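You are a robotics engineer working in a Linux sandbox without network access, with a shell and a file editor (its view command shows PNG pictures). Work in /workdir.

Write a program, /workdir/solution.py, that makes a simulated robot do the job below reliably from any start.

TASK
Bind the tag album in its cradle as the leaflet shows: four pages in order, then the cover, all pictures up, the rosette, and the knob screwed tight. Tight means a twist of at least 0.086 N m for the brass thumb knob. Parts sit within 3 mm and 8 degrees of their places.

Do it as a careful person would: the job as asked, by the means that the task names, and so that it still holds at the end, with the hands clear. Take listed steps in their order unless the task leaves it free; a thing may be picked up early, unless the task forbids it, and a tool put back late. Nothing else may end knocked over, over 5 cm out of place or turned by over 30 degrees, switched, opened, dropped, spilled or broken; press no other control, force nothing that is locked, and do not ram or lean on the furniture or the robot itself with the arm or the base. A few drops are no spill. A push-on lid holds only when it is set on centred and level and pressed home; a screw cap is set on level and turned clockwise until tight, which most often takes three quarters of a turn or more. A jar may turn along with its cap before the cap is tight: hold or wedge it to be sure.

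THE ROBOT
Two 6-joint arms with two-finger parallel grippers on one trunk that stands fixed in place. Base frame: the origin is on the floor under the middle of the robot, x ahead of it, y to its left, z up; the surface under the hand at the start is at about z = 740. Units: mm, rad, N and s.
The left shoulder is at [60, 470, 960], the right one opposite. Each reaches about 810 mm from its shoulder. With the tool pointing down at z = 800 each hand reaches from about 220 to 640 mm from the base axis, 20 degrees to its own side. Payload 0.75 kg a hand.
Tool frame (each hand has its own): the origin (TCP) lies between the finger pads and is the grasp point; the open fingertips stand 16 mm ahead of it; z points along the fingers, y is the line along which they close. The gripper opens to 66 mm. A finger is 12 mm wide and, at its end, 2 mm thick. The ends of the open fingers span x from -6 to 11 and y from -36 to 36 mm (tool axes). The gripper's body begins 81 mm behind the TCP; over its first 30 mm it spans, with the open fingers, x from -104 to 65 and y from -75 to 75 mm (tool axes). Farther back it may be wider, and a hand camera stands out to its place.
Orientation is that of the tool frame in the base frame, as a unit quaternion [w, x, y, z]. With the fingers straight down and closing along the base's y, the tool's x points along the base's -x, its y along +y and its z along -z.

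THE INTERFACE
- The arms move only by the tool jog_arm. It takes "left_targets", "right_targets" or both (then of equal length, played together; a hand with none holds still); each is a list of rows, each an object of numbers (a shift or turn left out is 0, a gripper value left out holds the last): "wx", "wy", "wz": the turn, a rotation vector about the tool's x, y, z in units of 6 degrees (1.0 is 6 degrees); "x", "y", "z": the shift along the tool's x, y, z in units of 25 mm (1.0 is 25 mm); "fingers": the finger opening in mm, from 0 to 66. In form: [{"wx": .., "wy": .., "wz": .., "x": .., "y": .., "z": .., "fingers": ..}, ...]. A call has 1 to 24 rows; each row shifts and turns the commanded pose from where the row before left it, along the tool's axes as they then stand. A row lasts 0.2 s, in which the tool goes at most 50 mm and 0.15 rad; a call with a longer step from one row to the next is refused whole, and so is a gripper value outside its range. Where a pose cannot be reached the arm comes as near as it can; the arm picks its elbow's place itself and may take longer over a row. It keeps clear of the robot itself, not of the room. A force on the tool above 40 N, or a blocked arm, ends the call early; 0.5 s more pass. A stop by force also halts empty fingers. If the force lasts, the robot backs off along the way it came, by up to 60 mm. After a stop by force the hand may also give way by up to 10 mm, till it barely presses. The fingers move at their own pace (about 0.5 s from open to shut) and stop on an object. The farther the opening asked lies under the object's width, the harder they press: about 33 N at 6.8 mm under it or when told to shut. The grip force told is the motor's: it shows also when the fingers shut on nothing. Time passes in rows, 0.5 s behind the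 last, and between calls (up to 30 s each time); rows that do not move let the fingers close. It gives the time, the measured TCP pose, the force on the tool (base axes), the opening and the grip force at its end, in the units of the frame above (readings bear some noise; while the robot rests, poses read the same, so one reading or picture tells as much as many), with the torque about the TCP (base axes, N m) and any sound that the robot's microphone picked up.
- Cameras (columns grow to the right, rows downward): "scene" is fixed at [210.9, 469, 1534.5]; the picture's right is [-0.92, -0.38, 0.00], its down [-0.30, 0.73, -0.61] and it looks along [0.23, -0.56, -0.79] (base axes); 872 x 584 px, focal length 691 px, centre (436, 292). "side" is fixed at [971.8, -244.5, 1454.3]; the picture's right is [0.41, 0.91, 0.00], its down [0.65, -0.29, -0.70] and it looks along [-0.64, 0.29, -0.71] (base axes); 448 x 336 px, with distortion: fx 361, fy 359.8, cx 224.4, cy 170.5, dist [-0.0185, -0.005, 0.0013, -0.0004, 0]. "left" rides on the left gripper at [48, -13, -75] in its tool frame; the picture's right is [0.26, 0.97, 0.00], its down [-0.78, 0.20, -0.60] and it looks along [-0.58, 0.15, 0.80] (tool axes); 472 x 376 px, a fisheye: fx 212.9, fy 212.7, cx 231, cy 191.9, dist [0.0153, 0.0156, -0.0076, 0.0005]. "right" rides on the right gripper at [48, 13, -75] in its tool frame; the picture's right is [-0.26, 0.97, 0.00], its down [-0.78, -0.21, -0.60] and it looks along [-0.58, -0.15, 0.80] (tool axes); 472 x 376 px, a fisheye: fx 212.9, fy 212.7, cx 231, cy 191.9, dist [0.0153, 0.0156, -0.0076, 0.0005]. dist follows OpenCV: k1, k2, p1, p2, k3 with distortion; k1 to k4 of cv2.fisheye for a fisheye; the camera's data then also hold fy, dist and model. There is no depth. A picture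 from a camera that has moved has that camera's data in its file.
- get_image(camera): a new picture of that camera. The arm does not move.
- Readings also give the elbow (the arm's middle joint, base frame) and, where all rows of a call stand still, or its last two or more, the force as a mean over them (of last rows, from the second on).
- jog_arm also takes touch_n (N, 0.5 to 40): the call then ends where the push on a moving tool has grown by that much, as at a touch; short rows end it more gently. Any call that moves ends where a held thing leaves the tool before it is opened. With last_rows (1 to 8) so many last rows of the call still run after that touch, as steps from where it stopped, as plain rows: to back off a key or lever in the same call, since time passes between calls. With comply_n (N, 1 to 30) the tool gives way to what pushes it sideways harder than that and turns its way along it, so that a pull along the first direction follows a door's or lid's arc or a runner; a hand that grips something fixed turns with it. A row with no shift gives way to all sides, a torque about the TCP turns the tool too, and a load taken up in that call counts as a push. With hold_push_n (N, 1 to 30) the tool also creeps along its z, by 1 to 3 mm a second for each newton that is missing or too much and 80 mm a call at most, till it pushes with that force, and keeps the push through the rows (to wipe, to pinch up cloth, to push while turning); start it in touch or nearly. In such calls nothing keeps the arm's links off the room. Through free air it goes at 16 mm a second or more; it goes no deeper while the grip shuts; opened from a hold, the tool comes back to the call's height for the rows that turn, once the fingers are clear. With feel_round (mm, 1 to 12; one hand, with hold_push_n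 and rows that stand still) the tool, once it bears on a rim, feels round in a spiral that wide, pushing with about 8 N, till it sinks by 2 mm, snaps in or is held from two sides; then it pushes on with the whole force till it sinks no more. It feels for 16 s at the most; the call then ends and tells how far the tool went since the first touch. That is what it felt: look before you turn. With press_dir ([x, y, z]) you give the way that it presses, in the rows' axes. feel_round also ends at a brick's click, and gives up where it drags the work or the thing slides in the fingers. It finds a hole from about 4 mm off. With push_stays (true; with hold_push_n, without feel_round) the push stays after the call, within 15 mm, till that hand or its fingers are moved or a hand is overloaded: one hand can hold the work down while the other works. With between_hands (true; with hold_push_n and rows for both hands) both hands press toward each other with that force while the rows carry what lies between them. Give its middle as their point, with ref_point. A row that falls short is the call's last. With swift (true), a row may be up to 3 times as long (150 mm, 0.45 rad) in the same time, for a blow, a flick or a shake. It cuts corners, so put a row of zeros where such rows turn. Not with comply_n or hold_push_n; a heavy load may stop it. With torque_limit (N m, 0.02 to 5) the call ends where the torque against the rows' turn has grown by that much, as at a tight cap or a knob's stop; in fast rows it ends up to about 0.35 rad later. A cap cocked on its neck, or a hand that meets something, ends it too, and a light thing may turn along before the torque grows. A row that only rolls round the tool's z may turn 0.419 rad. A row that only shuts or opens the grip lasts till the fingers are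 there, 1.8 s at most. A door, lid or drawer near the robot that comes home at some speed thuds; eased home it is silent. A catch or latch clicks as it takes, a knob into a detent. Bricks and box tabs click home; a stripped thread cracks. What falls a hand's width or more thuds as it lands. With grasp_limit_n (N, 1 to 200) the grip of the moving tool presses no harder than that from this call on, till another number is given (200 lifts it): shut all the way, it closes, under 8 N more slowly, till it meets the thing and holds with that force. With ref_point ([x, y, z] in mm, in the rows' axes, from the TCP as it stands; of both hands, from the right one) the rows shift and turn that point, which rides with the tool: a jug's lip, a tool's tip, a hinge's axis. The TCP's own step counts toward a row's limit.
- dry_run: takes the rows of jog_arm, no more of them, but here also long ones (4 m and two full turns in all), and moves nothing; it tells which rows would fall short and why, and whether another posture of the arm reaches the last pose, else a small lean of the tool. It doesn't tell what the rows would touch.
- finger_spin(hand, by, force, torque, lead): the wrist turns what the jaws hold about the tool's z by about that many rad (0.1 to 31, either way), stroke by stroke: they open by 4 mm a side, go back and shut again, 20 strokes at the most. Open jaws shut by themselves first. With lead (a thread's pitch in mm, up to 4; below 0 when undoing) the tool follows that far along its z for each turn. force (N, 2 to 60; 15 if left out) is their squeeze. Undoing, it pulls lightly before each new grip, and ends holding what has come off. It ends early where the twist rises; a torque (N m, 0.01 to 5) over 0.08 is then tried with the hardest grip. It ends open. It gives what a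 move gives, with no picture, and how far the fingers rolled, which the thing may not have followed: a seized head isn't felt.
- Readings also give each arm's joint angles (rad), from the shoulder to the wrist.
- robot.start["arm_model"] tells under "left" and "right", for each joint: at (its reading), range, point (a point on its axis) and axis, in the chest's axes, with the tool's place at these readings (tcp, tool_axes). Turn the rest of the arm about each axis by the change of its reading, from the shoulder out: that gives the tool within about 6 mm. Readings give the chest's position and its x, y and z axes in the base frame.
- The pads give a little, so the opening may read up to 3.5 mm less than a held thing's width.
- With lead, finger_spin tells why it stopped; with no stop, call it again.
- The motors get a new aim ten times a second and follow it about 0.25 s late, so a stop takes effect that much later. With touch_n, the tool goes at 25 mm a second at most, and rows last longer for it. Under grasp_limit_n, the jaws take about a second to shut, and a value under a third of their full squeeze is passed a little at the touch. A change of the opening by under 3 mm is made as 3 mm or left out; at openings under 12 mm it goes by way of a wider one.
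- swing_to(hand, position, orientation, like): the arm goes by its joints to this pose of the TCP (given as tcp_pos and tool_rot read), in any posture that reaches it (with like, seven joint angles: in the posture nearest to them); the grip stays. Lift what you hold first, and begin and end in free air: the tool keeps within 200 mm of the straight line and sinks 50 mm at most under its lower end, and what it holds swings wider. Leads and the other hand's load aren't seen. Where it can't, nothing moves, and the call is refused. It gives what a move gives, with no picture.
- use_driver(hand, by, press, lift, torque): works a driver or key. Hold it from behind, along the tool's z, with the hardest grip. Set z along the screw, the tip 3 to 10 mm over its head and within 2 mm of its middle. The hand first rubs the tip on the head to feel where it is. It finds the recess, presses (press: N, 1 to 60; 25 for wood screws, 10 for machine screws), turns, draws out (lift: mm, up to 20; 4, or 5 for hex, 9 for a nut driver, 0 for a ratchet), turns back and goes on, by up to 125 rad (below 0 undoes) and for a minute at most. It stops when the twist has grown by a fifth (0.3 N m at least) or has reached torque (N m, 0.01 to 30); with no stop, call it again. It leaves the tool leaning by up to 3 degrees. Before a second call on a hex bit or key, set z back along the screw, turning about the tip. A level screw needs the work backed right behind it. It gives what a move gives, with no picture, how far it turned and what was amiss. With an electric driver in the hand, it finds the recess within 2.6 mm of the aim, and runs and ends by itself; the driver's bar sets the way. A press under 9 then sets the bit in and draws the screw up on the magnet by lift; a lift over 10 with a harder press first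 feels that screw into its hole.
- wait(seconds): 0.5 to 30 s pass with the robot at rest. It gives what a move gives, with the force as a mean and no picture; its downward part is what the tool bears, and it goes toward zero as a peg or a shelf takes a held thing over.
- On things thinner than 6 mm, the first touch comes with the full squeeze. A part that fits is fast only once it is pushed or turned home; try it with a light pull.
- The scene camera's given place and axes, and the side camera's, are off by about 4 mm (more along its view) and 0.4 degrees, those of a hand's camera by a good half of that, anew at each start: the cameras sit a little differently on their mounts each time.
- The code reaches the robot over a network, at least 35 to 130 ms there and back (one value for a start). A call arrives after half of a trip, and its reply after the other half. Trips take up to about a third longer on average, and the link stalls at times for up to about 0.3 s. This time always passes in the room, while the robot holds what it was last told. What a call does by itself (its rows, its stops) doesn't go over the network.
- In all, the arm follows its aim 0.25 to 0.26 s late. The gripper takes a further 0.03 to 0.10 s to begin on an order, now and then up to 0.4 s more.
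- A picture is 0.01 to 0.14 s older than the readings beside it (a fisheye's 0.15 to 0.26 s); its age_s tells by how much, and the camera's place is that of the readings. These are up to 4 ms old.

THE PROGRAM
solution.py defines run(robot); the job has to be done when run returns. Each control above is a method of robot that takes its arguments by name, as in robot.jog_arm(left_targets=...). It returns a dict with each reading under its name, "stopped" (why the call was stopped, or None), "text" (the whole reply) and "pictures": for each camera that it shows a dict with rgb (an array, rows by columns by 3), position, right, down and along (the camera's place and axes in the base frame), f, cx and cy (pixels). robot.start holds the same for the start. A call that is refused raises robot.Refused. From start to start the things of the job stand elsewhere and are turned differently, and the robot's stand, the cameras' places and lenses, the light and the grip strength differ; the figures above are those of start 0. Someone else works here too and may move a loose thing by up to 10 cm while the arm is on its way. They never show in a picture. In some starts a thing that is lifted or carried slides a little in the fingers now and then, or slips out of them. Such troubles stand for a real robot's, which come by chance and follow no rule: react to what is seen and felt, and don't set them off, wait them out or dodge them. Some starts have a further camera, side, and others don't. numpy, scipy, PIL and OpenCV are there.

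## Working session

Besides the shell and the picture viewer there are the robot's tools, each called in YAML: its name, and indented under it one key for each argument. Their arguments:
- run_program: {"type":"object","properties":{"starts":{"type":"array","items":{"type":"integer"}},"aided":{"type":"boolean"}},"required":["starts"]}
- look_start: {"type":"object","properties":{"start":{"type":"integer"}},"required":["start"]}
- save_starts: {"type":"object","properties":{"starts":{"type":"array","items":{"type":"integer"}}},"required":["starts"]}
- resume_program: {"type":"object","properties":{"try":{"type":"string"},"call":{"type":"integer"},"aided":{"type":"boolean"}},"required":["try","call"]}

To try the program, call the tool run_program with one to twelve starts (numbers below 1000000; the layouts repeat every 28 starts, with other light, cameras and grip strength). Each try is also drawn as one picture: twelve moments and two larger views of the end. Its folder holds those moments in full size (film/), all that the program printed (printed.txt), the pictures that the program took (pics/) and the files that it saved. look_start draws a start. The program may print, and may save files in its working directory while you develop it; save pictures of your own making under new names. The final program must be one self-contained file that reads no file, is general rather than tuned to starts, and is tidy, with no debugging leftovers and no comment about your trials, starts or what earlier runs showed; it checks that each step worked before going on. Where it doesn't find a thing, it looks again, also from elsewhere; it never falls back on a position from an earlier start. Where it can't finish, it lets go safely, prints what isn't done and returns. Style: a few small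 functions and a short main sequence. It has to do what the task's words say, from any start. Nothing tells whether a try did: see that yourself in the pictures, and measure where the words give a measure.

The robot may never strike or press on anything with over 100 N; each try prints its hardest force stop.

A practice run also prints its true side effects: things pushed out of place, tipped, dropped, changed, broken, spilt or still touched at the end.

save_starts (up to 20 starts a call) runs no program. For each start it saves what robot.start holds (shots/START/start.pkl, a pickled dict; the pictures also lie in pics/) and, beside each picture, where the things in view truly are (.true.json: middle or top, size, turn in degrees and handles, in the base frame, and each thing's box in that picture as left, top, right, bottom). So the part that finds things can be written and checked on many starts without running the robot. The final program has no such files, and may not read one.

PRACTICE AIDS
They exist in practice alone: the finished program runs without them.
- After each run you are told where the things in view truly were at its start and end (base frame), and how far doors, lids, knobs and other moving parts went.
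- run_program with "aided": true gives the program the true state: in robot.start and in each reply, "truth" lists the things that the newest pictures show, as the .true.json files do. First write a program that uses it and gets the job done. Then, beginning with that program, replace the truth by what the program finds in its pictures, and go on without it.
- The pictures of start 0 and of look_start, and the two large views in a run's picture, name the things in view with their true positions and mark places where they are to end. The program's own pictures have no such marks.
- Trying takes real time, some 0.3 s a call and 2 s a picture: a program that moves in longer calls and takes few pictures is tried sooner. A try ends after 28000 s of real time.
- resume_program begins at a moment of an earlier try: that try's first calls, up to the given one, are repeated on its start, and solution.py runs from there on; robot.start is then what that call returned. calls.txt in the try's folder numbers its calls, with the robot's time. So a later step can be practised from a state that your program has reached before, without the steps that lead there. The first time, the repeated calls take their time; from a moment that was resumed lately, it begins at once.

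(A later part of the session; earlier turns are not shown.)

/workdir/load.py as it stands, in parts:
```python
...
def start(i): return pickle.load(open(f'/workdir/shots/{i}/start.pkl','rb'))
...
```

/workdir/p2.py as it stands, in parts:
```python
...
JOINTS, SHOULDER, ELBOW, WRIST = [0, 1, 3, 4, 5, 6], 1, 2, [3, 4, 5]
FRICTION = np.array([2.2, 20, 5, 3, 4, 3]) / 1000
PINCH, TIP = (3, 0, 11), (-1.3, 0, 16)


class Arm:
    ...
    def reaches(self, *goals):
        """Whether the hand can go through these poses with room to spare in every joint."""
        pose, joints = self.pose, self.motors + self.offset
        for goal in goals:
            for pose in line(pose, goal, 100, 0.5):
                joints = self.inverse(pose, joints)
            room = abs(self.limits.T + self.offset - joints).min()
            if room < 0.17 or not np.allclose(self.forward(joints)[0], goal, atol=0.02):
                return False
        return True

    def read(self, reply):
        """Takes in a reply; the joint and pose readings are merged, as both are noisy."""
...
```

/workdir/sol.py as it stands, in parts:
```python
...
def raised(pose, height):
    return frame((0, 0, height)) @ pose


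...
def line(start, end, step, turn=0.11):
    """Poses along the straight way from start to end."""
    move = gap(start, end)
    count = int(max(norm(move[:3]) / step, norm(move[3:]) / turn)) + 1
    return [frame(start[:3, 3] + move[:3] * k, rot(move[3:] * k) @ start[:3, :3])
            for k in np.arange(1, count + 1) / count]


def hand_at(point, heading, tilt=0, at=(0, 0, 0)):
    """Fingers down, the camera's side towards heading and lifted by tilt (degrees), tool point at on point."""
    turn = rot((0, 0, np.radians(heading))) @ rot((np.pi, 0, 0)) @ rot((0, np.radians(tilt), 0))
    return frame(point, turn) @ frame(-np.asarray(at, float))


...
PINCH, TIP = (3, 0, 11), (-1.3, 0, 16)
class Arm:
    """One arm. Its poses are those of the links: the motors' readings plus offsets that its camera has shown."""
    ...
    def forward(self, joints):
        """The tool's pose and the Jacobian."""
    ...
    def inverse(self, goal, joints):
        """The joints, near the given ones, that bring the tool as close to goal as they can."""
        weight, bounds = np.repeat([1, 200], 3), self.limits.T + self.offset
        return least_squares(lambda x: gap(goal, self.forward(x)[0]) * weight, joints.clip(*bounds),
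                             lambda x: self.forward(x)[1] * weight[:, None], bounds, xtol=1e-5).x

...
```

```bash
cd /workdir && cat build.py && cat t27.py && cat t28.py && cat lg.sh && cat dbg.py | head -120
```

```text
import sys,re
s=open('p1.py').read()+open('p2.py').read()
if sys.argv[1:2]==['final']:
    s=''.join(l for l in s.splitlines(True) if not l.rstrip().endswith('#D'))
    open('solution.py','w').write(s)
else:
    s=s.replace("import cv2\n","import sys; sys.path.insert(0,'/workdir')\nfrom dbg import log,six,mark,tru,checkpoint,instrument,Counting,restore\nimport cv2\n",1)
    open('sol.py','w').write(s)
    s+="\ninstrument(globals())\n"
    if len(sys.argv)>1: s+=open(sys.argv[1]).read()
    s+="\n_run=run\ndef run(robot): _run(Counting(robot))\n"
    open('solution.py','w').write(s)
import pickle,glob,dbg,re
dbg.S['quiet']=1
from sol import *
class R: start=pickle.load(open('shots/0/start.pkl','rb'))
A={s:Arm(R,s) for s in('left','right')}
np.set_printoptions(precision=2)
for side,xy in (('left',(300,210)),('left',(285,195)),('left',(315,225)),('left',(400,210)),('left',(515,225)),('right',(325,-170)),('right',(310,-185)),('right',(445,35)),('right',(460,50)),('left',(330,-40)),('left',(330,-140)),('left',(280,60)),('right',(430,64))):
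    a=A[side]; o=[]
    for tilt in (5,20,35):
        g=hand_at((*xy,760),a.heading,tilt,PINCH); j=a.motors
        for p in line(a.pose,g,100,.3): j=a.inverse(p,j)
        o.append((a.reaches(raised(g,45),g),np.round(j[2:],2).tolist()))
    print(side,xy,*o)
import re,glob,pickle,dbg,time,sys
from multiprocessing import Pool
dbg.S['quiet']=1
import sol
from sol import *
cv2.setNumThreads(1)
N={p.name:p for p in PARTS}; jobs=[]
for f in sorted(glob.glob('runs/019_*/log.txt')+glob.glob('runs/02[013]_*/log.txt')):
    L=[l for l in open(f).read().split('\n') if not l.startswith(('    move','    grain','    recog','    crowd'))]
    for a,b,c in zip(L,L[1:],L[2:]):
        m=re.match(r'    measure (.*) v(\d+) first (\S+) best (\S+)',b)
        if m and (a.startswith('  find') or a.startswith('    measure') and c.startswith('    measure') and 'grip' not in a) and m[1] in N and N[m[1]].is_tag: jobs.append((f[:-8],int(m[2]),m[1],float(m[4])))
def go(j):
    d=pickle.load(open(f'{j[0]}/v{j[1]:03d}.pkl','rb')); v=View(d['pic'],d['pose'],[apply(d['tool'],p) for p,_ in finger_outlines(d['opening'],80)]); p=N[j[2]]
    if d['opening']<60 or d['tool'][2,3]<MAT_Z+60: return None
    o=[]; sol.log=lambda *a:o.append(a); t=time.time()
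    try: P=measure(v,p,frame(d['tool'][:3,3]*(1,1,0)+(5,-5,MAT_Z+12)),40,180,0.01)
    except Trouble: return None
    return j,float(o[0][0].split()[-1]),six(P,frame((0,0,MAT_Z))),time.time()-t
R=[r for r in Pool(6).map(go,jobs) if r]
print(len(R),'time',np.percentile([r[3] for r in R],[50,90,100]))
for j,s,p,t in R:
    if s<0.95 or j[3]<0.95: print(j[0][5:],j[1],j[2],'old',j[3],'new',s,p[2:])
#!/bin/bash
# lg.sh RUN [sed range] : compact log
grep -v "^    grain\|^    move\|^    measure\|crowding\|^checkpoint" runs/$1/log.txt | sed -e 's/  */ /g' -e 's/\[ /[/g' -e 's/ \]/]/g' -e 's/\.0\b//g' | sed -n "${2:-p}" | cut -c1-${3:-230}
import pickle, numpy as np, cv2
from numpy.linalg import inv
np.set_printoptions(precision=1,suppress=True,linewidth=250)
LOG=None; N=[0]; CALLS=[0]; S={}
def log(*a):
    global LOG
    if S.get('quiet'): return
    if LOG is None: LOG=open(S.get('log','log.txt'),'w')
    print(*[f'{x:.2f}' if isinstance(x,(float,np.floating)) else x for x in a],file=LOG,flush=True)
def six(p,ref=None):
    from scipy.spatial.transform import Rotation
    p=p if ref is None else inv(ref)@p; return np.r_[p[:3,3],np.degrees(Rotation.from_matrix(p[:3,:3]).as_rotvec())]
def mark(v,pose,part):
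    if not hasattr(v,'n'): return
    if not hasattr(v,'im'):
        v.im=cv2.resize(v.lens['rgb'],None,fx=3,fy=3,interpolation=cv2.INTER_CUBIC)
    for p in v.pixels(pose,np.vstack([o[0] for o in part.outlines])): cv2.circle(v.im,tuple(np.int32((p+.5)*3*4)),5,(255,0,0),-1,shift=2)
    cv2.imwrite(f'm{v.n:03d}.jpg',v.im[...,::-1])
def tru(robot,*names):
    if 'truth' not in robot.start: return
    r=robot.get_image(camera='scene'); log('        T',*[(t['name'][6:15],t['centre'],t['yaw'],t['tilt']) for t in r['truth'] if any(n.split()[0] in t['name'] for n in names)])
def checkpoint(robot,name,bench):
    arms=[{a:b for a,b in x.__dict__.items() if a not in('robot','reply')} for x in bench.arms]
    for a in arms:
        if a.get('grain') is not None: a['grain']=dict(a['grain'].__dict__)
    d=dict(arms=arms,board=bench.board,top=bench.top.name,slider=bench.slider and bench.slider.side,slid=bench.slid)
    pickle.dump(d,open(f'cp_{name.split()[0]}.pkl','wb')); log('checkpoint',name,'call',CALLS[0])
def instrument(g):
    Arm=g['Arm']; look=Arm.look
    def look2(s):
        v=look(s); N[0]+=1; v.n=N[0]
        pickle.dump(dict(pic=v.lens,pose=v.pose,tool=s.pose,opening=s.opening,side=s.side,board=s.board),open(f'v{v.n:03d}.pkl','wb')); return v
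    Arm.look=look2
class Counting:
    def __init__(s,r): s._r=r
    def __getattr__(s,n):
        f=getattr(s._r,n)
        if n in('jog_arm','get_image','wait'):
            def g(*a,**k):
                CALLS[0]+=1; r=f(*a,**k)
                if r.get('stopped') and 'torque grew' not in r['stopped']: log('!! STOP',r['stopped'][:120])
                for l in r['text'].split('\n'):
                    if any(w in l for w in('sound','heard','thud','crack','click')): log('!! SOUND',l[:120])
                return r
            return g
        return f
def restore(g,robot,run,name):
    d=pickle.load(open(f'/workdir/runs/{run}/cp_{name}.pkl','rb')); arms=[]
    for x in d['arms']:
        a=g['Arm'].__new__(g['Arm']); a.__dict__.update(x); a.robot=robot; a.reply=robot.start
        if x.get('grain') is not None: a.grain=g['Grain'].__new__(g['Grain']); a.grain.__dict__.update(x['grain'])
        arms.append(a)
    b=g['Bench'].__new__(g['Bench']); b.robot=robot; b.arms=tuple(arms); b.board=d['board']; b.slid=d['slid']; b.ruled_out=[]
    b.top=[p for p in [g['BACK']]+g['PARTS'] if p.name==d['top']][0]; b.slider=d['slider'] and arms[d['slider']=='right']
    return b
```

```bash
cd /workdir && python3 t27.py; diff p1_023.py p1.py | head -120
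```

```text
left (300, 210) (True, [2.15, 0.12, 0.55, 2.25]) (True, [2.29, 0.8, 0.39, 1.5]) (False, [2.36, 1.4, 0.53, 0.78])
left (285, 195) (True, [2.15, 0.11, 0.55, 2.32]) (True, [2.3, 0.81, 0.36, 1.55]) (False, [2.36, 1.4, 0.5, 0.85])
left (315, 225) (True, [2.15, 0.13, 0.55, 2.18]) (True, [2.28, 0.78, 0.42, 1.45]) (False, [2.35, 1.4, 0.55, 0.72])
left (400, 210) (True, [1.83, 0.11, 0.72, 2.1]) (True, [1.95, 0.58, 0.58, 1.59]) (True, [2.03, 1.13, 0.63, 0.99])
left (515, 225) (True, [1.35, 0.1, 0.97, 1.97]) (True, [1.48, 0.45, 0.84, 1.64]) (True, [1.55, 0.84, 0.84, 1.25])
right (325, -170) (True, [1.96, 0.1, 0.64, 2.3]) (True, [2.12, 0.66, 0.44, 1.69]) (False, [2.22, 1.4, 0.51, 0.87])
right (310, -185) (True, [2.05, 0.11, 0.6, 2.29]) (True, [2.2, 0.72, 0.41, 1.62]) (False, [2.28, 1.4, 0.51, 0.85])
right (445, 35) (False, [0.47, 0.06, 1.33, 2.46]) (False, [0.81, 0.27, 1.01, 2.29]) (True, [1.12, 0.67, 0.71, 1.91])
right (460, 50) (False, [0.47, 0.06, 1.28, 2.46]) (False, [0.52, 0.25, 1.15, 2.33]) (False, [0.94, 0.62, 0.78, 1.99])
left (330, -40) (True, [0.99, 0.05, 1.11, 2.62]) (True, [1.32, 0.28, 0.71, 2.4]) (True, [1.55, 0.86, 0.45, 1.81])
left (330, -140) (False, [0.47, 0.04, 1.25, 2.7]) (False, [0.52, 0.17, 1.09, 2.62]) (True, [1.0, 0.5, 0.62, 2.3])
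left (280, 60) (True, [1.68, 0.06, 0.77, 2.58]) (True, [1.89, 0.45, 0.45, 2.18]) (False, [2.04, 1.4, 0.36, 1.19])
right (430, 64) (False, [0.47, 0.05, 1.3, 2.51]) (False, [0.66, 0.25, 1.07, 2.37]) (True, [1.03, 0.63, 0.72, 2.01])
1a2
> from contextlib import suppress
156,159c157
<         for points in hidden:
<             corners = [np.int32(self.pixels(np.eye(4), points))]
<             cv2.fillPoly(self.clear, corners, 0)
<             cv2.polylines(self.clear, corners, True, 0, 7)
---
>         self.hide(hidden)
164a163,168
>     def hide(self, polygons):
>         for points in polygons:
>             corners = [np.int32(self.pixels(np.eye(4), points))]
>             cv2.fillPoly(self.clear, corners, 0)
>             cv2.polylines(self.clear, corners, True, 0, 7)
> 
308,309c312,316
< def measure(view, part, guess, reach=15, turn=18):
<     """The exact pose of a part that is expected at guess. A small part is taken to lie in the guessed plane."""
---
> def measure(view, part, guess, reach=15, turn=18, least=None):
>     """The exact pose of a part that is expected at guess. A small part is taken to lie in the guessed plane.
> 
>     At least that share of its outlines has to show.
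>     """
314,327c321,341
<     fits = [fit(guess, 0.1, 6)]
<     if fits[0][0] < 0.9:
<         starts = [frame()]
<         if part.is_tag:
<             starts += [frame((0, 0, 13 * k)) for k in (-1, 1)] + [frame(turn=(0.25 * k, 0, 0)) for k in (-1, 1)]
<             starts += [frame(turn=(0, 0.3 * k, 0)) for k in (-1, 1)]
<         elif part is ROSETTE:
<             starts += [spin(-0.26), spin(0.26)]
<         roughs = [spot(view, part, guess @ start, reach, turn)[1] for start in starts]
<         roughs += [roughs[0] @ frame((0, y, 0)) for y in (-24, -12, 12, 24) if part.is_tag]
<         fits += [fit(fit(rough, 0.01, 8)[1], 0.1, 4) for rough in roughs]
<     share, pose = max(fits, key=lambda found: found[0])
<     log(f'    measure {part.name} v{getattr(view, "n", 0)} first {fits[0][0]:.2f} best {share:.2f}', six(pose, guess)); mark(view, pose, part)  #D
<     if share < (0.5 if part.is_tag else 0.35):
---
>     def improve(best, roughs):
>         for rough in roughs if best[0] < 0.9 else ():
>             best = max(best, fit(fit(rough, 0.01, 8)[1], 0.1, 4), key=lambda found: found[0])
>             if best[0] > 0.95:
>                 break
>         return best
> 
>     best = fit(guess, 0.1, 6)
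>     first = best[0]  #D
>     if part.is_tag:
>         leans = [frame(k * move[:3], k * move[3:]) for move in np.diag([0, 0, 13, 0.25, 0.3, 0])[2:5] for k in (1, -1)]
>         shifts = [frame((0, y, 0), (0, 0, flip)) for y in (0, -12, 12) for flip in [0, np.pi][:1 + (turn > 90)]]
>     else:
>         leans, shifts = [], [spin(angle) for angle in ((0, -0.26, 0.26) if part is ROSETTE else [0])]
>         best = improve(best, [guess @ shift for shift in shifts])
>     spotted = (spot(view, part, guess @ lean, reach, turn)[1] for lean in [frame(), *leans])
>     best = improve(best, (rough @ shift for rough in spotted for shift in shifts))
>     for _ in range(2):
>         best = improve(best, [best[1] @ change for change in shifts + leans])
>     log(f'    measure {part.name} v{getattr(view, "n", 0)} first {first:.2f} best {best[0]:.2f}', six(best[1], guess)); mark(view, best[1], part)  #D
>     if best[0] < (least or (0.55 if part.is_tag else 0.35)):
329c343
<     return pose
---
>     return best[1]
332,337c346,352
< def recognise(view, part, pose):
<     """Gives pose back if what lies there has this part's colours, and not rather another's."""
<     scores = {other: spot(view, other, pose, 2, 0)[0] for other in PARTS if other.is_tag == part.is_tag}
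<     log('    recognise', part.name, np.array(list(scores.values())) * 10)  #D
<     if scores[part] < max(0.25, max(scores.values()) - 0.1):
<         raise Absent(f"that is not the {part.name}")
---
> def recognise(view, tag, pose):
>     """Gives pose back if what lies there has this tag's colours, and not rather those of another that can show."""
>     tags = [part for part in PARTS[max(0, PARTS.index(tag) - 1):] if part.is_tag]
>     scores = {other: spot(view, other, pose, 2, 0)[0] for other in tags}
>     log('    recognise', tag.name, np.array(list(scores.values())) * 10)  #D
>     if scores[tag] < max(0.25, max(scores.values()) - 0.02):
>         raise Absent(f"that is not the {tag.name}")
```

```bash
cd /workdir && cat > t29.py <<'E'
import pickle,glob,dbg,re
dbg.S['quiet']=1
from sol import *
class R: start=pickle.load(open('shots/0/start.pkl','rb'))
A={s:Arm(R,s) for s in('left','right')}
np.set_printoptions(precision=2)
a=A['right']; print(a.limits.T)
for xy in ((445,35),(430,64),(460,50),(445,80)):
  for tilt in (20,35):
    g=hand_at((*xy,770),a.heading,tilt,PINCH); j=a.motors; pose=a.pose
    for goal in (raised(g,45),g):
        for pose in line(pose,goal,100,.5): j=a.inverse(pose,j)
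        print(xy,tilt,j,abs(a.limits.T-j).min(),abs(a.forward(j)[0]-goal).max())
E
python3 t29.py; grep -n "def reaches" -A12 p2_023.py; grep -n "def inverse" -A12 p2_023.py
```

```text
[[-3.05 -1.82  0.3  -1.4   0.1  -3.05]
 [ 3.05  1.22  2.9   1.4   2.15  3.05]]
(445, 35) 20 [0.84 0.99 0.79 0.26 1.11 2.32] 0.22958658071461868 4.547473508864641e-13
(445, 35) 20 [0.84 1.06 0.81 0.27 1.02 2.3 ] 0.1644922498343795 4.831690603168681e-13
(445, 35) 35 [0.78 0.87 1.12 0.61 0.79 1.99] 0.3505536101540162 3.743485876839259e-08
(445, 35) 35 [0.78 0.95 1.12 0.66 0.73 1.92] 0.26863422754180744 1.752482603478711e-10
(430, 64) 20 [0.89 1.07 0.63 0.24 1.17 2.4 ] 0.14789741925844502 4.263256414560601e-13
(430, 64) 20 [0.89 1.13 0.66 0.25 1.08 2.38] 0.08840464949869031 2.386826736255898e-09
(430, 64) 35 [0.84 0.91 1.04 0.57 0.8  2.09] 0.3089589202701488 5.115907697472721e-13
(430, 64) 35 [0.84 0.99 1.04 0.61 0.73 2.02] 0.22870781005338414 2.6189468371740077e-09
(460, 50) 20 [0.84 1.16 0.46 0.24 1.27 2.37] 0.06337095766099798 6.536993168992922e-13
(460, 50) 20 [0.84 1.21 0.51 0.25 1.17 2.34] 0.013699717517111631 9.7855945568881e-11
(460, 50) 35 [0.78 0.96 0.95 0.57 0.86 2.06] 0.2634453563743203 8.066081136348657e-11
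(460, 50) 35 [0.78 1.04 0.95 0.61 0.8  2.  ] 0.184825240903014 5.7742397530091694e-08
(445, 80) 20 [0.89 1.22 0.34 0.22 1.29 2.43] 6.661338147750939e-16 3.7323851341081706
(445, 80) 20 [0.89 1.22 0.48 0.24 1.14 2.4 ] 6.661338147750939e-16 4.931713167973356
(445, 80) 35 [0.84 1.01 0.83 0.52 0.88 2.16] 0.2080745668514865 2.2737367544323206e-13
(445, 80) 35 [0.84 1.09 0.84 0.56 0.82 2.1 ] 0.13120327618893435 1.0231815394945443e-12
49:    def reaches(self, *goals):
50-        """Whether the hand can go through these poses without stretching the elbow out."""
51-        pose, joints = self.pose, self.motors + self.offset
52-        for goal in goals:
53-            for pose in line(pose, goal, 100, 0.5):
54-                joints = self.inverse(pose, joints)
55-            if joints[ELBOW] < 0.48 or not np.allclose(self.forward(joints)[0], goal, atol=0.02):
56-                return False
57-        return True
58-
59-    def read(self, reply):
60-        """Takes in a reply; the joint and pose readings are merged, as both are noisy."""
61-        self.opening = reply[self.side + "_gripper_width"]
43:    def inverse(self, goal, joints):
44-        """The joints, near the given ones, that bring the tool as close to goal as they can."""
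45-        weight, bounds = np.repeat([1, 200], 3), self.limits.T + self.offset
46-        return least_squares(lambda x: gap(goal, self.forward(x)[0]) * weight, joints.clip(*bounds),
47-                             lambda x: self.forward(x)[1] * weight[:, None], bounds, xtol=1e-5).x
48-
49-    def reaches(self, *goals):
50-        """Whether the hand can go through these poses without stretching the elbow out."""
51-        pose, joints = self.pose, self.motors + self.offset
52-        for goal in goals:
53-            for pose in line(pose, goal, 100, 0.5):
54-                joints = self.inverse(pose, joints)
55-            if joints[ELBOW] < 0.48 or not np.allclose(self.forward(joints)[0], goal, atol=0.02):
```

```bash
cd /workdir && python3 - <<'E'
s=open('p2.py').read()
s=s.replace("""            room = abs(self.limits.T + self.offset - joints).min()
            if room < 0.17 or not np.allclose(self.forward(joints)[0], goal, atol=0.02):
""","""            room = abs(self.limits.T + self.offset - joints)
            if (room < ROOM).any() or not np.allclose(self.forward(joints)[0], goal, atol=0.02):
""")
s=s.replace("""FRICTION = np.array([2.2, 20, 5, 3, 4, 3]) / 1000
""","""FRICTION = np.array([2.2, 20, 5, 3, 4, 3]) / 1000
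ROOM = np.array([0.17, 0.06, 0.17, 0.17, 0.17, 0.17])
""")
open('p2.py','w').write(s)
s=open('p1.py').read()
s=s.replace("for y in (0, -12, 12) for flip in","for y in (0, -12, 12, -24, 24) for flip in")
open('p1.py','w').write(s)
E
python3 build.py; python3 t27.py | cut -c1-150; time python3 t28.py
```

```text
left (300, 210) (True, [2.15, 0.12, 0.55, 2.25]) (True, [2.29, 0.8, 0.39, 1.5]) (False, [2.36, 1.4, 0.53, 0.78])
left (285, 195) (True, [2.15, 0.11, 0.55, 2.32]) (True, [2.3, 0.81, 0.36, 1.55]) (False, [2.36, 1.4, 0.5, 0.85])
left (315, 225) (True, [2.15, 0.13, 0.55, 2.18]) (True, [2.28, 0.78, 0.42, 1.45]) (False, [2.35, 1.4, 0.55, 0.72])
left (400, 210) (True, [1.83, 0.11, 0.72, 2.1]) (True, [1.95, 0.58, 0.58, 1.59]) (True, [2.03, 1.13, 0.63, 0.99])
left (515, 225) (True, [1.35, 0.1, 0.97, 1.97]) (True, [1.48, 0.45, 0.84, 1.64]) (True, [1.55, 0.84, 0.84, 1.25])
right (325, -170) (True, [1.96, 0.1, 0.64, 2.3]) (True, [2.12, 0.66, 0.44, 1.69]) (False, [2.22, 1.4, 0.51, 0.87])
right (310, -185) (True, [2.05, 0.11, 0.6, 2.29]) (True, [2.2, 0.72, 0.41, 1.62]) (False, [2.28, 1.4, 0.51, 0.85])
right (445, 35) (False, [0.47, 0.06, 1.33, 2.46]) (True, [0.81, 0.27, 1.01, 2.29]) (True, [1.12, 0.67, 0.71, 1.91])
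right (460, 50) (False, [0.47, 0.06, 1.28, 2.46]) (False, [0.52, 0.25, 1.15, 2.33]) (True, [0.94, 0.62, 0.78, 1.99])
left (330, -40) (True, [0.99, 0.05, 1.11, 2.62]) (True, [1.32, 0.28, 0.71, 2.4]) (True, [1.55, 0.86, 0.45, 1.81])
left (330, -140) (False, [0.47, 0.04, 1.25, 2.7]) (False, [0.52, 0.17, 1.09, 2.62]) (True, [1.0, 0.5, 0.62, 2.3])
left (280, 60) (True, [1.68, 0.06, 0.77, 2.58]) (True, [1.89, 0.45, 0.45, 2.18]) (False, [2.04, 1.4, 0.36, 1.19])
right (430, 64) (False, [0.47, 0.05, 1.3, 2.51]) (True, [0.66, 0.25, 1.07, 2.37]) (True, [1.03, 0.63, 0.72, 2.01])
154 time [0.4 5.8 9.7]
019_start10 47 yellow page old 0.58 new 1.0 [27.6  3.2  0.2  0.7]
019_start11 71 green page old 0.69 new 0.96 [24.8  5.4 -6.4 14.8]
019_start11 75 green page old 0.66 new 0.98 [24.7  5.8 -5.7 14.8]
019_start11 78 green page old 0.69 new 0.99 [24.8  5.6 -5.8 14.8]
019_start17 52 front cover old 0.39 new 0.99 [28.9  1.7  0.3 -0.1]
019_start17 56 front cover old 0.38 new 0.99 [28.9  1.8  0.7  0. ]
019_start17 59 front cover old 0.38 new 0.99 [28.9  1.7  0.6 -0.1]
019_start17 61 front cover old 0.49 new 0.97 [29.   1.8  0.  -0.1]
019_start17 62 front cover old 0.93 new 0.93 [29.6  2.2  0.3  0.4]
020_start0 27 blue page old 0.47 new 1.0 [13.1 -0.2 -0.3 -2.6]
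020_start0 39 yellow page old 1.0 new 0.93 [14.5 -0.1 -0.3 -2.8]
021_start17 11 pink page old 0.59 new 0.9 [33.7  8.6 20.7 -5.2]
021_start17 20 pink page old 0.62 new 0.97 [24.4  7.4  0.   2.4]
021_start17 22 pink page old 0.66 new 0.95 [24.1  7.8  0.1  2.3]
021_start17 27 pink page old 0.62 new 0.9 [16.7 -0.4  0.5  2.2]
021_start17 31 pink page old 0.58 new 0.89 [18.1 -0.1  3.1  3.3]
023_start13 18 green page old 0.66 new 0.68 [-22.6  -2.1  -0.9  -0.2]
023_start13 24 green page old 0.6 new 0.79 [-25.2   4.7  -6.1 179.7]
023_start13 25 green page old 0.57 new 0.59 [ -6.7 -30.4   0.7 177.1]
023_start13 29 green page old 0.69 new 1.0 [11.4  0.2  0.3 -0.1]
023_start13 34 green page old 0.0 new 0.41 [  4.6 -14.2  -4.5 -26.2]
023_start13 38 green page old 0.35 new 0.78 [40.1  7.9 -2.9  3.7]
023_start13 47 green page old 0.81 new 0.21 [ 6.8 10.9  7.8 91.7]
023_start13 60 green page old 1.0 new 0.41 [ 42.1   7.3 -15.3 -47.4]
023_start13 64 green page old 1.0 new 0.39 [  55.8   19.8   -8.7 -125.8]
023_start17 76 front cover old 0.1 new 0.16 [  15.     2.5  -25.1 -105.6]
023_start17 77 front cover old 0.12 new 0.15 [ 26.1 -16.1 -11.  108.3]
023_start17 79 front cover old 0.47 new 0.44 [-1.8  6.8 -8.8 73.9]
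023_start17 80 front cover old 0.29 new 0.29 [21.2 24.2 11.6  4.8]
023_start9 27 green page old 0.57 new 0.9 [ 35.    8.3 -18.7   9.5]
023_start9 28 green page old 0.67 new 0.9 [ 34.9   7.9 -19.5   9. ]
023_start9 87 front cover old 0.26 new 0.41 [  3.6  -6.3   3.9 -51.6]
023_start9 89 front cover old 0.19 new 0.43 [ -0.3  32.9 -18.2 174.4]
023_start9 90 front cover old 0.72 new 0.24 [  12.7   -0.5   -0.  -176.5]
real	0m51.255s
user	1m40.672s
sys	0m0.135s
```

run_program:
  starts: [9,13,17,10,1,3,19,30,32,33,34,35]
  aided: true

```text
start 9: the program ran to its end; ended at 934 s after 652 calls; force stops 0; side effects: none; picture: runs/026_start9/film.png
truly, at the start (base frame, mm): pink tag page middle [389.0, -255.0, 759.0], turned -90.0 degrees; green tag page middle [564.0, 125.0, 759.0], turned -90.0 degrees; blue tag page middle [524.0, -255.0, 759.0], turned -90.0 degrees; yellow tag page middle [364.0, 125.0, 759.0], turned -90.0 degrees; album front cover middle [464.0, 125.0, 759.0], turned -90.0 degrees; rosette washer middle [394.0, -125.0, 759.0], turned -90.0 degrees; brass thumb knob middle [419.0, 26.0, 753.0], turned -175.0 degrees; album project board middle [464.0, -65.0, 762.0], turned -90.0 degrees; album back cover middle [494.0, -65.0, 774.0], turned -90.0 degrees; album leaflet middle [770.0, -91.0, 873.0], turned -81.0 degrees
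truly, at the end (base frame, mm): pink tag page middle [492.0, -61.0, 764.0], turned -91.0 degrees; green tag page middle [492.0, -61.0, 767.0], turned -91.0 degrees; blue tag page middle [492.0, -61.0, 769.0], turned -91.0 degrees; yellow tag page middle [492.0, -61.0, 772.0], turned -91.0 degrees; album front cover middle [492.0, -61.0, 774.0], turned -91.0 degrees; rosette washer middle [492.0, -17.0, 777.0], turned -89.0 degrees; brass thumb knob middle [493.0, -17.0, 783.0], turned 154.0 degrees; album back cover middle [492.0, -61.0, 774.0], turned -91.0 degrees; album project board middle [462.0, -61.0, 762.0], turned -90.0 degrees

start 13: the program ran to its end; ended at 1084 s after 790 calls; force stops 0; side effects: none; picture: runs/026_start13/film.png
truly, at the start (base frame, mm): pink tag page middle [339.0, -205.0, 759.0], turned -90.0 degrees; green tag page middle [514.0, 175.0, 759.0], turned -90.0 degrees; blue tag page middle [474.0, -205.0, 759.0], turned -90.0 degrees; yellow tag page middle [314.0, 175.0, 759.0], turned -90.0 degrees; album front cover middle [414.0, 175.0, 759.0], turned -90.0 degrees; rosette washer middle [344.0, -75.0, 759.0], turned -90.0 degrees; brass thumb knob middle [425.0, 79.0, 753.0], turned 99.0 degrees; album back cover middle [444.0, -15.0, 774.0], turned -90.0 degrees; album project board middle [414.0, -15.0, 762.0], turned -90.0 degrees
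truly, at the end (base frame, mm): pink tag page middle [441.0, -16.0, 764.0], turned -89.0 degrees; green tag page middle [440.0, -15.0, 767.0], turned -89.0 degrees; blue tag page middle [440.0, -15.0, 769.0], turned -89.0 degrees; yellow tag page middle [440.0, -15.0, 772.0], turned -89.0 degrees; album front cover middle [440.0, -15.0, 774.0], turned -90.0 degrees; rosette washer middle [440.0, 29.0, 777.0], turned -95.0 degrees; brass thumb knob middle [440.0, 28.0, 783.0], turned 67.0 degrees
Trouble: the rosette is not where it was expected
Trouble: the rosette is not where it was expected
Trouble: the rosette is not where it was expected

start 17: the program ran to its end; ended at 1086 s after 811 calls; force stops 0; side effects: none; picture: runs/026_start17/film.png
truly, at the start (base frame, mm): pink tag page middle [339.0, -155.0, 759.0], turned -90.0 degrees; green tag page middle [514.0, 225.0, 759.0], turned -90.0 degrees; blue tag page middle [474.0, -155.0, 759.0], turned -90.0 degrees; yellow tag page middle [314.0, 225.0, 759.0], turned -90.0 degrees; album front cover middle [414.0, 225.0, 759.0], turned -90.0 degrees; rosette washer middle [344.0, -25.0, 759.0], turned -90.0 degrees; brass thumb knob middle [387.0, 54.0, 753.0], turned 45.0 degrees; album back cover middle [444.0, 35.0, 774.0], turned -90.0 degrees; album project board middle [414.0, 35.0, 762.0], turned -90.0 degrees; album leaflet middle [737.0, -47.0, 873.0], turned -107.0 degrees
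truly, at the end (base frame, mm): pink tag page middle [443.0, 28.0, 764.0], turned -91.0 degrees; green tag page middle [443.0, 28.0, 767.0], turned -91.0 degrees; blue tag page middle [443.0, 28.0, 769.0], turned -91.0 degrees; yellow tag page middle [443.0, 27.0, 772.0], turned -91.0 degrees; album front cover middle [443.0, 27.0, 774.0], turned -91.0 degrees; rosette washer middle [443.0, 72.0, 777.0], turned -91.0 degrees; brass thumb knob middle [444.0, 72.0, 783.0], turned 91.0 degrees; album back cover middle [442.0, 28.0, 774.0], turned -91.0 degrees; album project board middle [413.0, 28.0, 762.0], turned -91.0 degrees
Trouble: the pink page is not where it was expected
Trouble: the mat's grain is not in view
Trouble: the mat's grain is not in view

start 10: the program ran to its end; ended at 747 s after 543 calls; force stops 0; side effects: none; picture: runs/026_start10/film.png
truly, at the start (base frame, mm): pink tag page middle [339.0, -155.0, 759.0], turned -90.0 degrees; green tag page middle [514.0, 225.0, 759.0], turned -90.0 degrees; blue tag page middle [474.0, -155.0, 759.0], turned -90.0 degrees; yellow tag page middle [314.0, 225.0, 759.0], turned -90.0 degrees; album front cover middle [414.0, 225.0, 759.0], turned -90.0 degrees; rosette washer middle [344.0, -25.0, 759.0], turned -90.0 degrees; brass thumb knob middle [331.0, 20.0, 753.0], turned 150.0 degrees; album back cover middle [444.0, 35.0, 774.0], turned -90.0 degrees; album project board middle [414.0, 35.0, 762.0], turned -90.0 degrees
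truly, at the end (base frame, mm): pink tag page middle [444.0, 35.0, 764.0], turned -90.0 degrees; green tag page middle [444.0, 35.0, 767.0], turned -90.0 degrees; blue tag page middle [444.0, 35.0, 769.0], turned -90.0 degrees; yellow tag page middle [444.0, 35.0, 772.0], turned -90.0 degrees; album front cover middle [444.0, 35.0, 774.0], turned -90.0 degrees; rosette washer middle [443.0, 79.0, 777.0], turned -91.0 degrees; brass thumb knob middle [444.0, 79.0, 783.0], turned 117.0 degrees; album back cover middle [444.0, 35.0, 774.0], turned -90.0 degrees; album project board middle [414.0, 35.0, 762.0], turned -90.0 degrees

start 1: the program ran to its end; ended at 876 s after 615 calls; force stops 0; side effects: none; picture: runs/026_start1/film.png
truly, at the start (base frame, mm): pink tag page middle [389.0, -305.0, 759.0], turned -90.0 degrees; green tag page middle [564.0, 75.0, 759.0], turned -90.0 degrees; blue tag page middle [524.0, -305.0, 759.0], turned -90.0 degrees; yellow tag page middle [364.0, 75.0, 759.0], turned -90.0 degrees; album front cover middle [464.0, 75.0, 759.0], turned -90.0 degrees; rosette washer middle [394.0, -175.0, 759.0], turned -90.0 degrees; brass thumb knob middle [367.0, -71.0, 753.0], turned -21.0 degrees; album back cover middle [494.0, -115.0, 774.0], turned -90.0 degrees; album project board middle [464.0, -115.0, 762.0], turned -90.0 degrees
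truly, at the end (base frame, mm): pink tag page middle [490.0, -108.0, 764.0], turned -90.0 degrees; green tag page middle [491.0, -108.0, 767.0], turned -90.0 degrees; blue tag page middle [491.0, -107.0, 769.0], turned -90.0 degrees; yellow tag page middle [490.0, -107.0, 772.0], turned -90.0 degrees; album front cover middle [490.0, -107.0, 774.0], turned -90.0 degrees; rosette washer middle [491.0, -63.0, 777.0], turned -92.0 degrees; brass thumb knob middle [490.0, -63.0, 783.0], turned -48.0 degrees; album back cover middle [490.0, -107.0, 774.0], turned -90.0 degrees; album project board middle [460.0, -108.0, 762.0], turned -90.0 degrees

start 3: the program ran to its end; ended at 866 s after 627 calls; force stops 0; side effects: none; picture: runs/026_start3/film.png
truly, at the start (base frame, mm): pink tag page middle [389.0, -205.0, 759.0], turned -90.0 degrees; green tag page middle [564.0, 175.0, 759.0], turned -90.0 degrees; blue tag page middle [524.0, -205.0, 759.0], turned -90.0 degrees; yellow tag page middle [364.0, 175.0, 759.0], turned -90.0 degrees; album front cover middle [464.0, 175.0, 759.0], turned -90.0 degrees; rosette washer middle [394.0, -75.0, 759.0], turned -90.0 degrees; brass thumb knob middle [422.0, 58.0, 753.0], turned -127.0 degrees; album back cover middle [494.0, -15.0, 774.0], turned -90.0 degrees; album project board middle [464.0, -15.0, 762.0], turned -90.0 degrees; album leaflet middle [780.0, -108.0, 873.0], turned -99.0 degrees
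truly, at the end (base frame, mm): pink tag page middle [488.0, -9.0, 764.0], turned -90.0 degrees; green tag page middle [488.0, -9.0, 767.0], turned -90.0 degrees; blue tag page middle [487.0, -8.0, 769.0], turned -90.0 degrees; yellow tag page middle [487.0, -8.0, 772.0], turned -90.0 degrees; album front cover middle [487.0, -8.0, 774.0], turned -90.0 degrees; rosette washer middle [488.0, 36.0, 777.0], turned -91.0 degrees; brass thumb knob middle [488.0, 35.0, 783.0], turned -159.0 degrees

start 19: the program ran to its end; ended at 994 s after 723 calls; force stops 0; side effects: none; picture: runs/026_start19/film.png
truly, at the start (base frame, mm): pink tag page middle [439.0, -255.0, 759.0], turned -90.0 degrees; green tag page middle [614.0, 125.0, 759.0], turned -90.0 degrees; blue tag page middle [574.0, -255.0, 759.0], turned -90.0 degrees; yellow tag page middle [414.0, 125.0, 759.0], turned -90.0 degrees; album front cover middle [514.0, 125.0, 759.0], turned -90.0 degrees; rosette washer middle [444.0, -125.0, 759.0], turned -90.0 degrees; brass thumb knob middle [535.0, 26.0, 753.0], turned 74.0 degrees; album project board middle [514.0, -65.0, 762.0], turned -90.0 degrees; album back cover middle [544.0, -65.0, 774.0], turned -90.0 degrees
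truly, at the end (base frame, mm): pink tag page middle [540.0, -59.0, 764.0], turned -90.0 degrees; green tag page middle [540.0, -59.0, 767.0], turned -90.0 degrees; blue tag page middle [540.0, -59.0, 769.0], turned -90.0 degrees; yellow tag page middle [540.0, -59.0, 772.0], turned -90.0 degrees; album front cover middle [540.0, -59.0, 774.0], turned -91.0 degrees; rosette washer middle [540.0, -15.0, 777.0], turned -93.0 degrees; brass thumb knob middle [540.0, -15.0, 783.0], turned 53.0 degrees

start 30: the program ran to its end; ended at 952 s after 721 calls; force stops 0; side effects: none; picture: runs/026_start30/film.png
truly, at the start (base frame, mm): pink tag page middle [389.0, -255.0, 759.0], turned -90.0 degrees; green tag page middle [564.0, 125.0, 759.0], turned -90.0 degrees; blue tag page middle [524.0, -255.0, 759.0], turned -90.0 degrees; yellow tag page middle [364.0, 125.0, 759.0], turned -90.0 degrees; album front cover middle [464.0, 125.0, 759.0], turned -90.0 degrees; rosette washer middle [394.0, -125.0, 759.0], turned -90.0 degrees; brass thumb knob middle [432.0, -113.0, 753.0], turned 163.0 degrees; album back cover middle [494.0, -65.0, 774.0], turned -90.0 degrees; album project board middle [464.0, -65.0, 762.0], turned -90.0 degrees
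truly, at the end (base frame, mm): pink tag page middle [493.0, -66.0, 764.0], turned -91.0 degrees; green tag page middle [493.0, -66.0, 767.0], turned -90.0 degrees; blue tag page middle [493.0, -66.0, 769.0], turned -91.0 degrees; yellow tag page middle [493.0, -66.0, 772.0], turned -91.0 degrees; album front cover middle [493.0, -66.0, 774.0], turned -91.0 degrees; rosette washer middle [493.0, -22.0, 777.0], turned -92.0 degrees; brass thumb knob middle [493.0, -22.0, 783.0], turned 131.0 degrees; album back cover middle [492.0, -66.0, 774.0], turned -90.0 degrees; album project board middle [462.0, -66.0, 762.0], turned -90.0 degrees
Trouble: the fingers missed the knob
Trouble: the fingers missed the knob
Trouble: the knob does not withstand the twist

start 32: the program ran to its end; ended at 902 s after 627 calls; force stops 0; side effects: none; picture: runs/026_start32/film.png
truly, at the start (base frame, mm): pink tag page middle [439.0, -205.0, 759.0], turned -90.0 degrees; green tag page middle [614.0, 175.0, 759.0], turned -90.0 degrees; blue tag page middle [574.0, -205.0, 759.0], turned -90.0 degrees; yellow tag page middle [414.0, 175.0, 759.0], turned -90.0 degrees; album front cover middle [514.0, 175.0, 759.0], turned -90.0 degrees; rosette washer middle [444.0, -75.0, 759.0], turned -90.0 degrees; brass thumb knob middle [435.0, -17.0, 753.0], turned 78.0 degrees; album back cover middle [544.0, -15.0, 774.0], turned -90.0 degrees; album project board middle [514.0, -15.0, 762.0], turned -90.0 degrees
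truly, at the end (base frame, mm): pink tag page middle [535.0, -6.0, 764.0], turned -91.0 degrees; green tag page middle [535.0, -6.0, 767.0], turned -91.0 degrees; blue tag page middle [534.0, -5.0, 769.0], turned -91.0 degrees; yellow tag page middle [534.0, -5.0, 772.0], turned -91.0 degrees; album front cover middle [534.0, -5.0, 774.0], turned -91.0 degrees; rosette washer middle [535.0, 38.0, 777.0], turned -92.0 degrees; brass thumb knob middle [535.0, 38.0, 783.0], turned 56.0 degrees

start 33: the program ran to its end; ended at 854 s after 584 calls; force stops 0; side effects: none; picture: runs/026_start33/film.png
truly, at the start (base frame, mm): pink tag page middle [439.0, -305.0, 759.0], turned -90.0 degrees; green tag page middle [614.0, 75.0, 759.0], turned -90.0 degrees; blue tag page middle [574.0, -305.0, 759.0], turned -90.0 degrees; yellow tag page middle [414.0, 75.0, 759.0], turned -90.0 degrees; album front cover middle [514.0, 75.0, 759.0], turned -90.0 degrees; rosette washer middle [444.0, -175.0, 759.0], turned -90.0 degrees; brass thumb knob middle [454.0, -126.0, 753.0], turned 38.0 degrees; album project board middle [514.0, -115.0, 762.0], turned -90.0 degrees; album back cover middle [544.0, -115.0, 774.0], turned -90.0 degrees
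truly, at the end (base frame, mm): pink tag page middle [537.0, -108.0, 764.0], turned -90.0 degrees; green tag page middle [538.0, -108.0, 767.0], turned -89.0 degrees; blue tag page middle [538.0, -108.0, 769.0], turned -89.0 degrees; yellow tag page middle [538.0, -108.0, 772.0], turned -89.0 degrees; album front cover middle [538.0, -108.0, 774.0], turned -89.0 degrees; rosette washer middle [537.0, -64.0, 777.0], turned -90.0 degrees; brass thumb knob middle [537.0, -64.0, 783.0], turned 7.0 degrees; album project board middle [507.0, -108.0, 762.0], turned -89.0 degrees; album back cover middle [537.0, -108.0, 774.0], turned -90.0 degrees
Trouble: stopped in row 10 (left hand): the held thing left the tool; the commanded pose is now the measured one

start 34: the program ran to its end; ended at 915 s after 619 calls; force stops 0; side effects: none; picture: runs/026_start34/film.png
truly, at the start (base frame, mm): pink tag page middle [389.0, -305.0, 759.0], turned -90.0 degrees; green tag page middle [564.0, 75.0, 759.0], turned -90.0 degrees; blue tag page middle [524.0, -305.0, 759.0], turned -90.0 degrees; yellow tag page middle [364.0, 75.0, 759.0], turned -90.0 degrees; album front cover middle [464.0, 75.0, 759.0], turned -90.0 degrees; rosette washer middle [394.0, -175.0, 759.0], turned -90.0 degrees; brass thumb knob middle [424.0, -34.0, 753.0], turned -20.0 degrees; album back cover middle [494.0, -115.0, 774.0], turned -90.0 degrees; album project board middle [464.0, -115.0, 762.0], turned -90.0 degrees
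truly, at the end (base frame, mm): pink tag page middle [486.0, -106.0, 764.0], turned -89.0 degrees; green tag page middle [486.0, -106.0, 767.0], turned -89.0 degrees; blue tag page middle [486.0, -106.0, 769.0], turned -89.0 degrees; yellow tag page middle [486.0, -106.0, 772.0], turned -89.0 degrees; album front cover middle [486.0, -106.0, 774.0], turned -89.0 degrees; rosette washer middle [484.0, -62.0, 777.0], turned -92.0 degrees; brass thumb knob middle [485.0, -62.0, 783.0], turned -47.0 degrees; album back cover middle [485.0, -106.0, 774.0], turned -89.0 degrees; album project board middle [456.0, -106.0, 762.0], turned -90.0 degrees

start 35: the program ran to its end; ended at 783 s after 571 calls; force stops 0; side effects: none; picture: runs/026_start35/film.png
truly, at the start (base frame, mm): pink tag page middle [339.0, -205.0, 759.0], turned -90.0 degrees; green tag page middle [514.0, 175.0, 759.0], turned -90.0 degrees; blue tag page middle [474.0, -205.0, 759.0], turned -90.0 degrees; yellow tag page middle [314.0, 175.0, 759.0], turned -90.0 degrees; album front cover middle [414.0, 175.0, 759.0], turned -90.0 degrees; rosette washer middle [344.0, -75.0, 759.0], turned -90.0 degrees; brass thumb knob middle [388.0, 68.0, 753.0], turned -96.0 degrees; album back cover middle [444.0, -15.0, 774.0], turned -90.0 degrees; album project board middle [414.0, -15.0, 762.0], turned -90.0 degrees
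truly, at the end (base frame, mm): pink tag page middle [442.0, -14.0, 764.0], turned -90.0 degrees; green tag page middle [442.0, -14.0, 767.0], turned -90.0 degrees; blue tag page middle [442.0, -14.0, 769.0], turned -90.0 degrees; yellow tag page middle [442.0, -14.0, 772.0], turned -90.0 degrees; album front cover middle [442.0, -14.0, 774.0], turned -90.0 degrees; rosette washer middle [442.0, 30.0, 777.0], turned -90.0 degrees; brass thumb knob middle [442.0, 30.0, 783.0], turned -121.0 degrees
```

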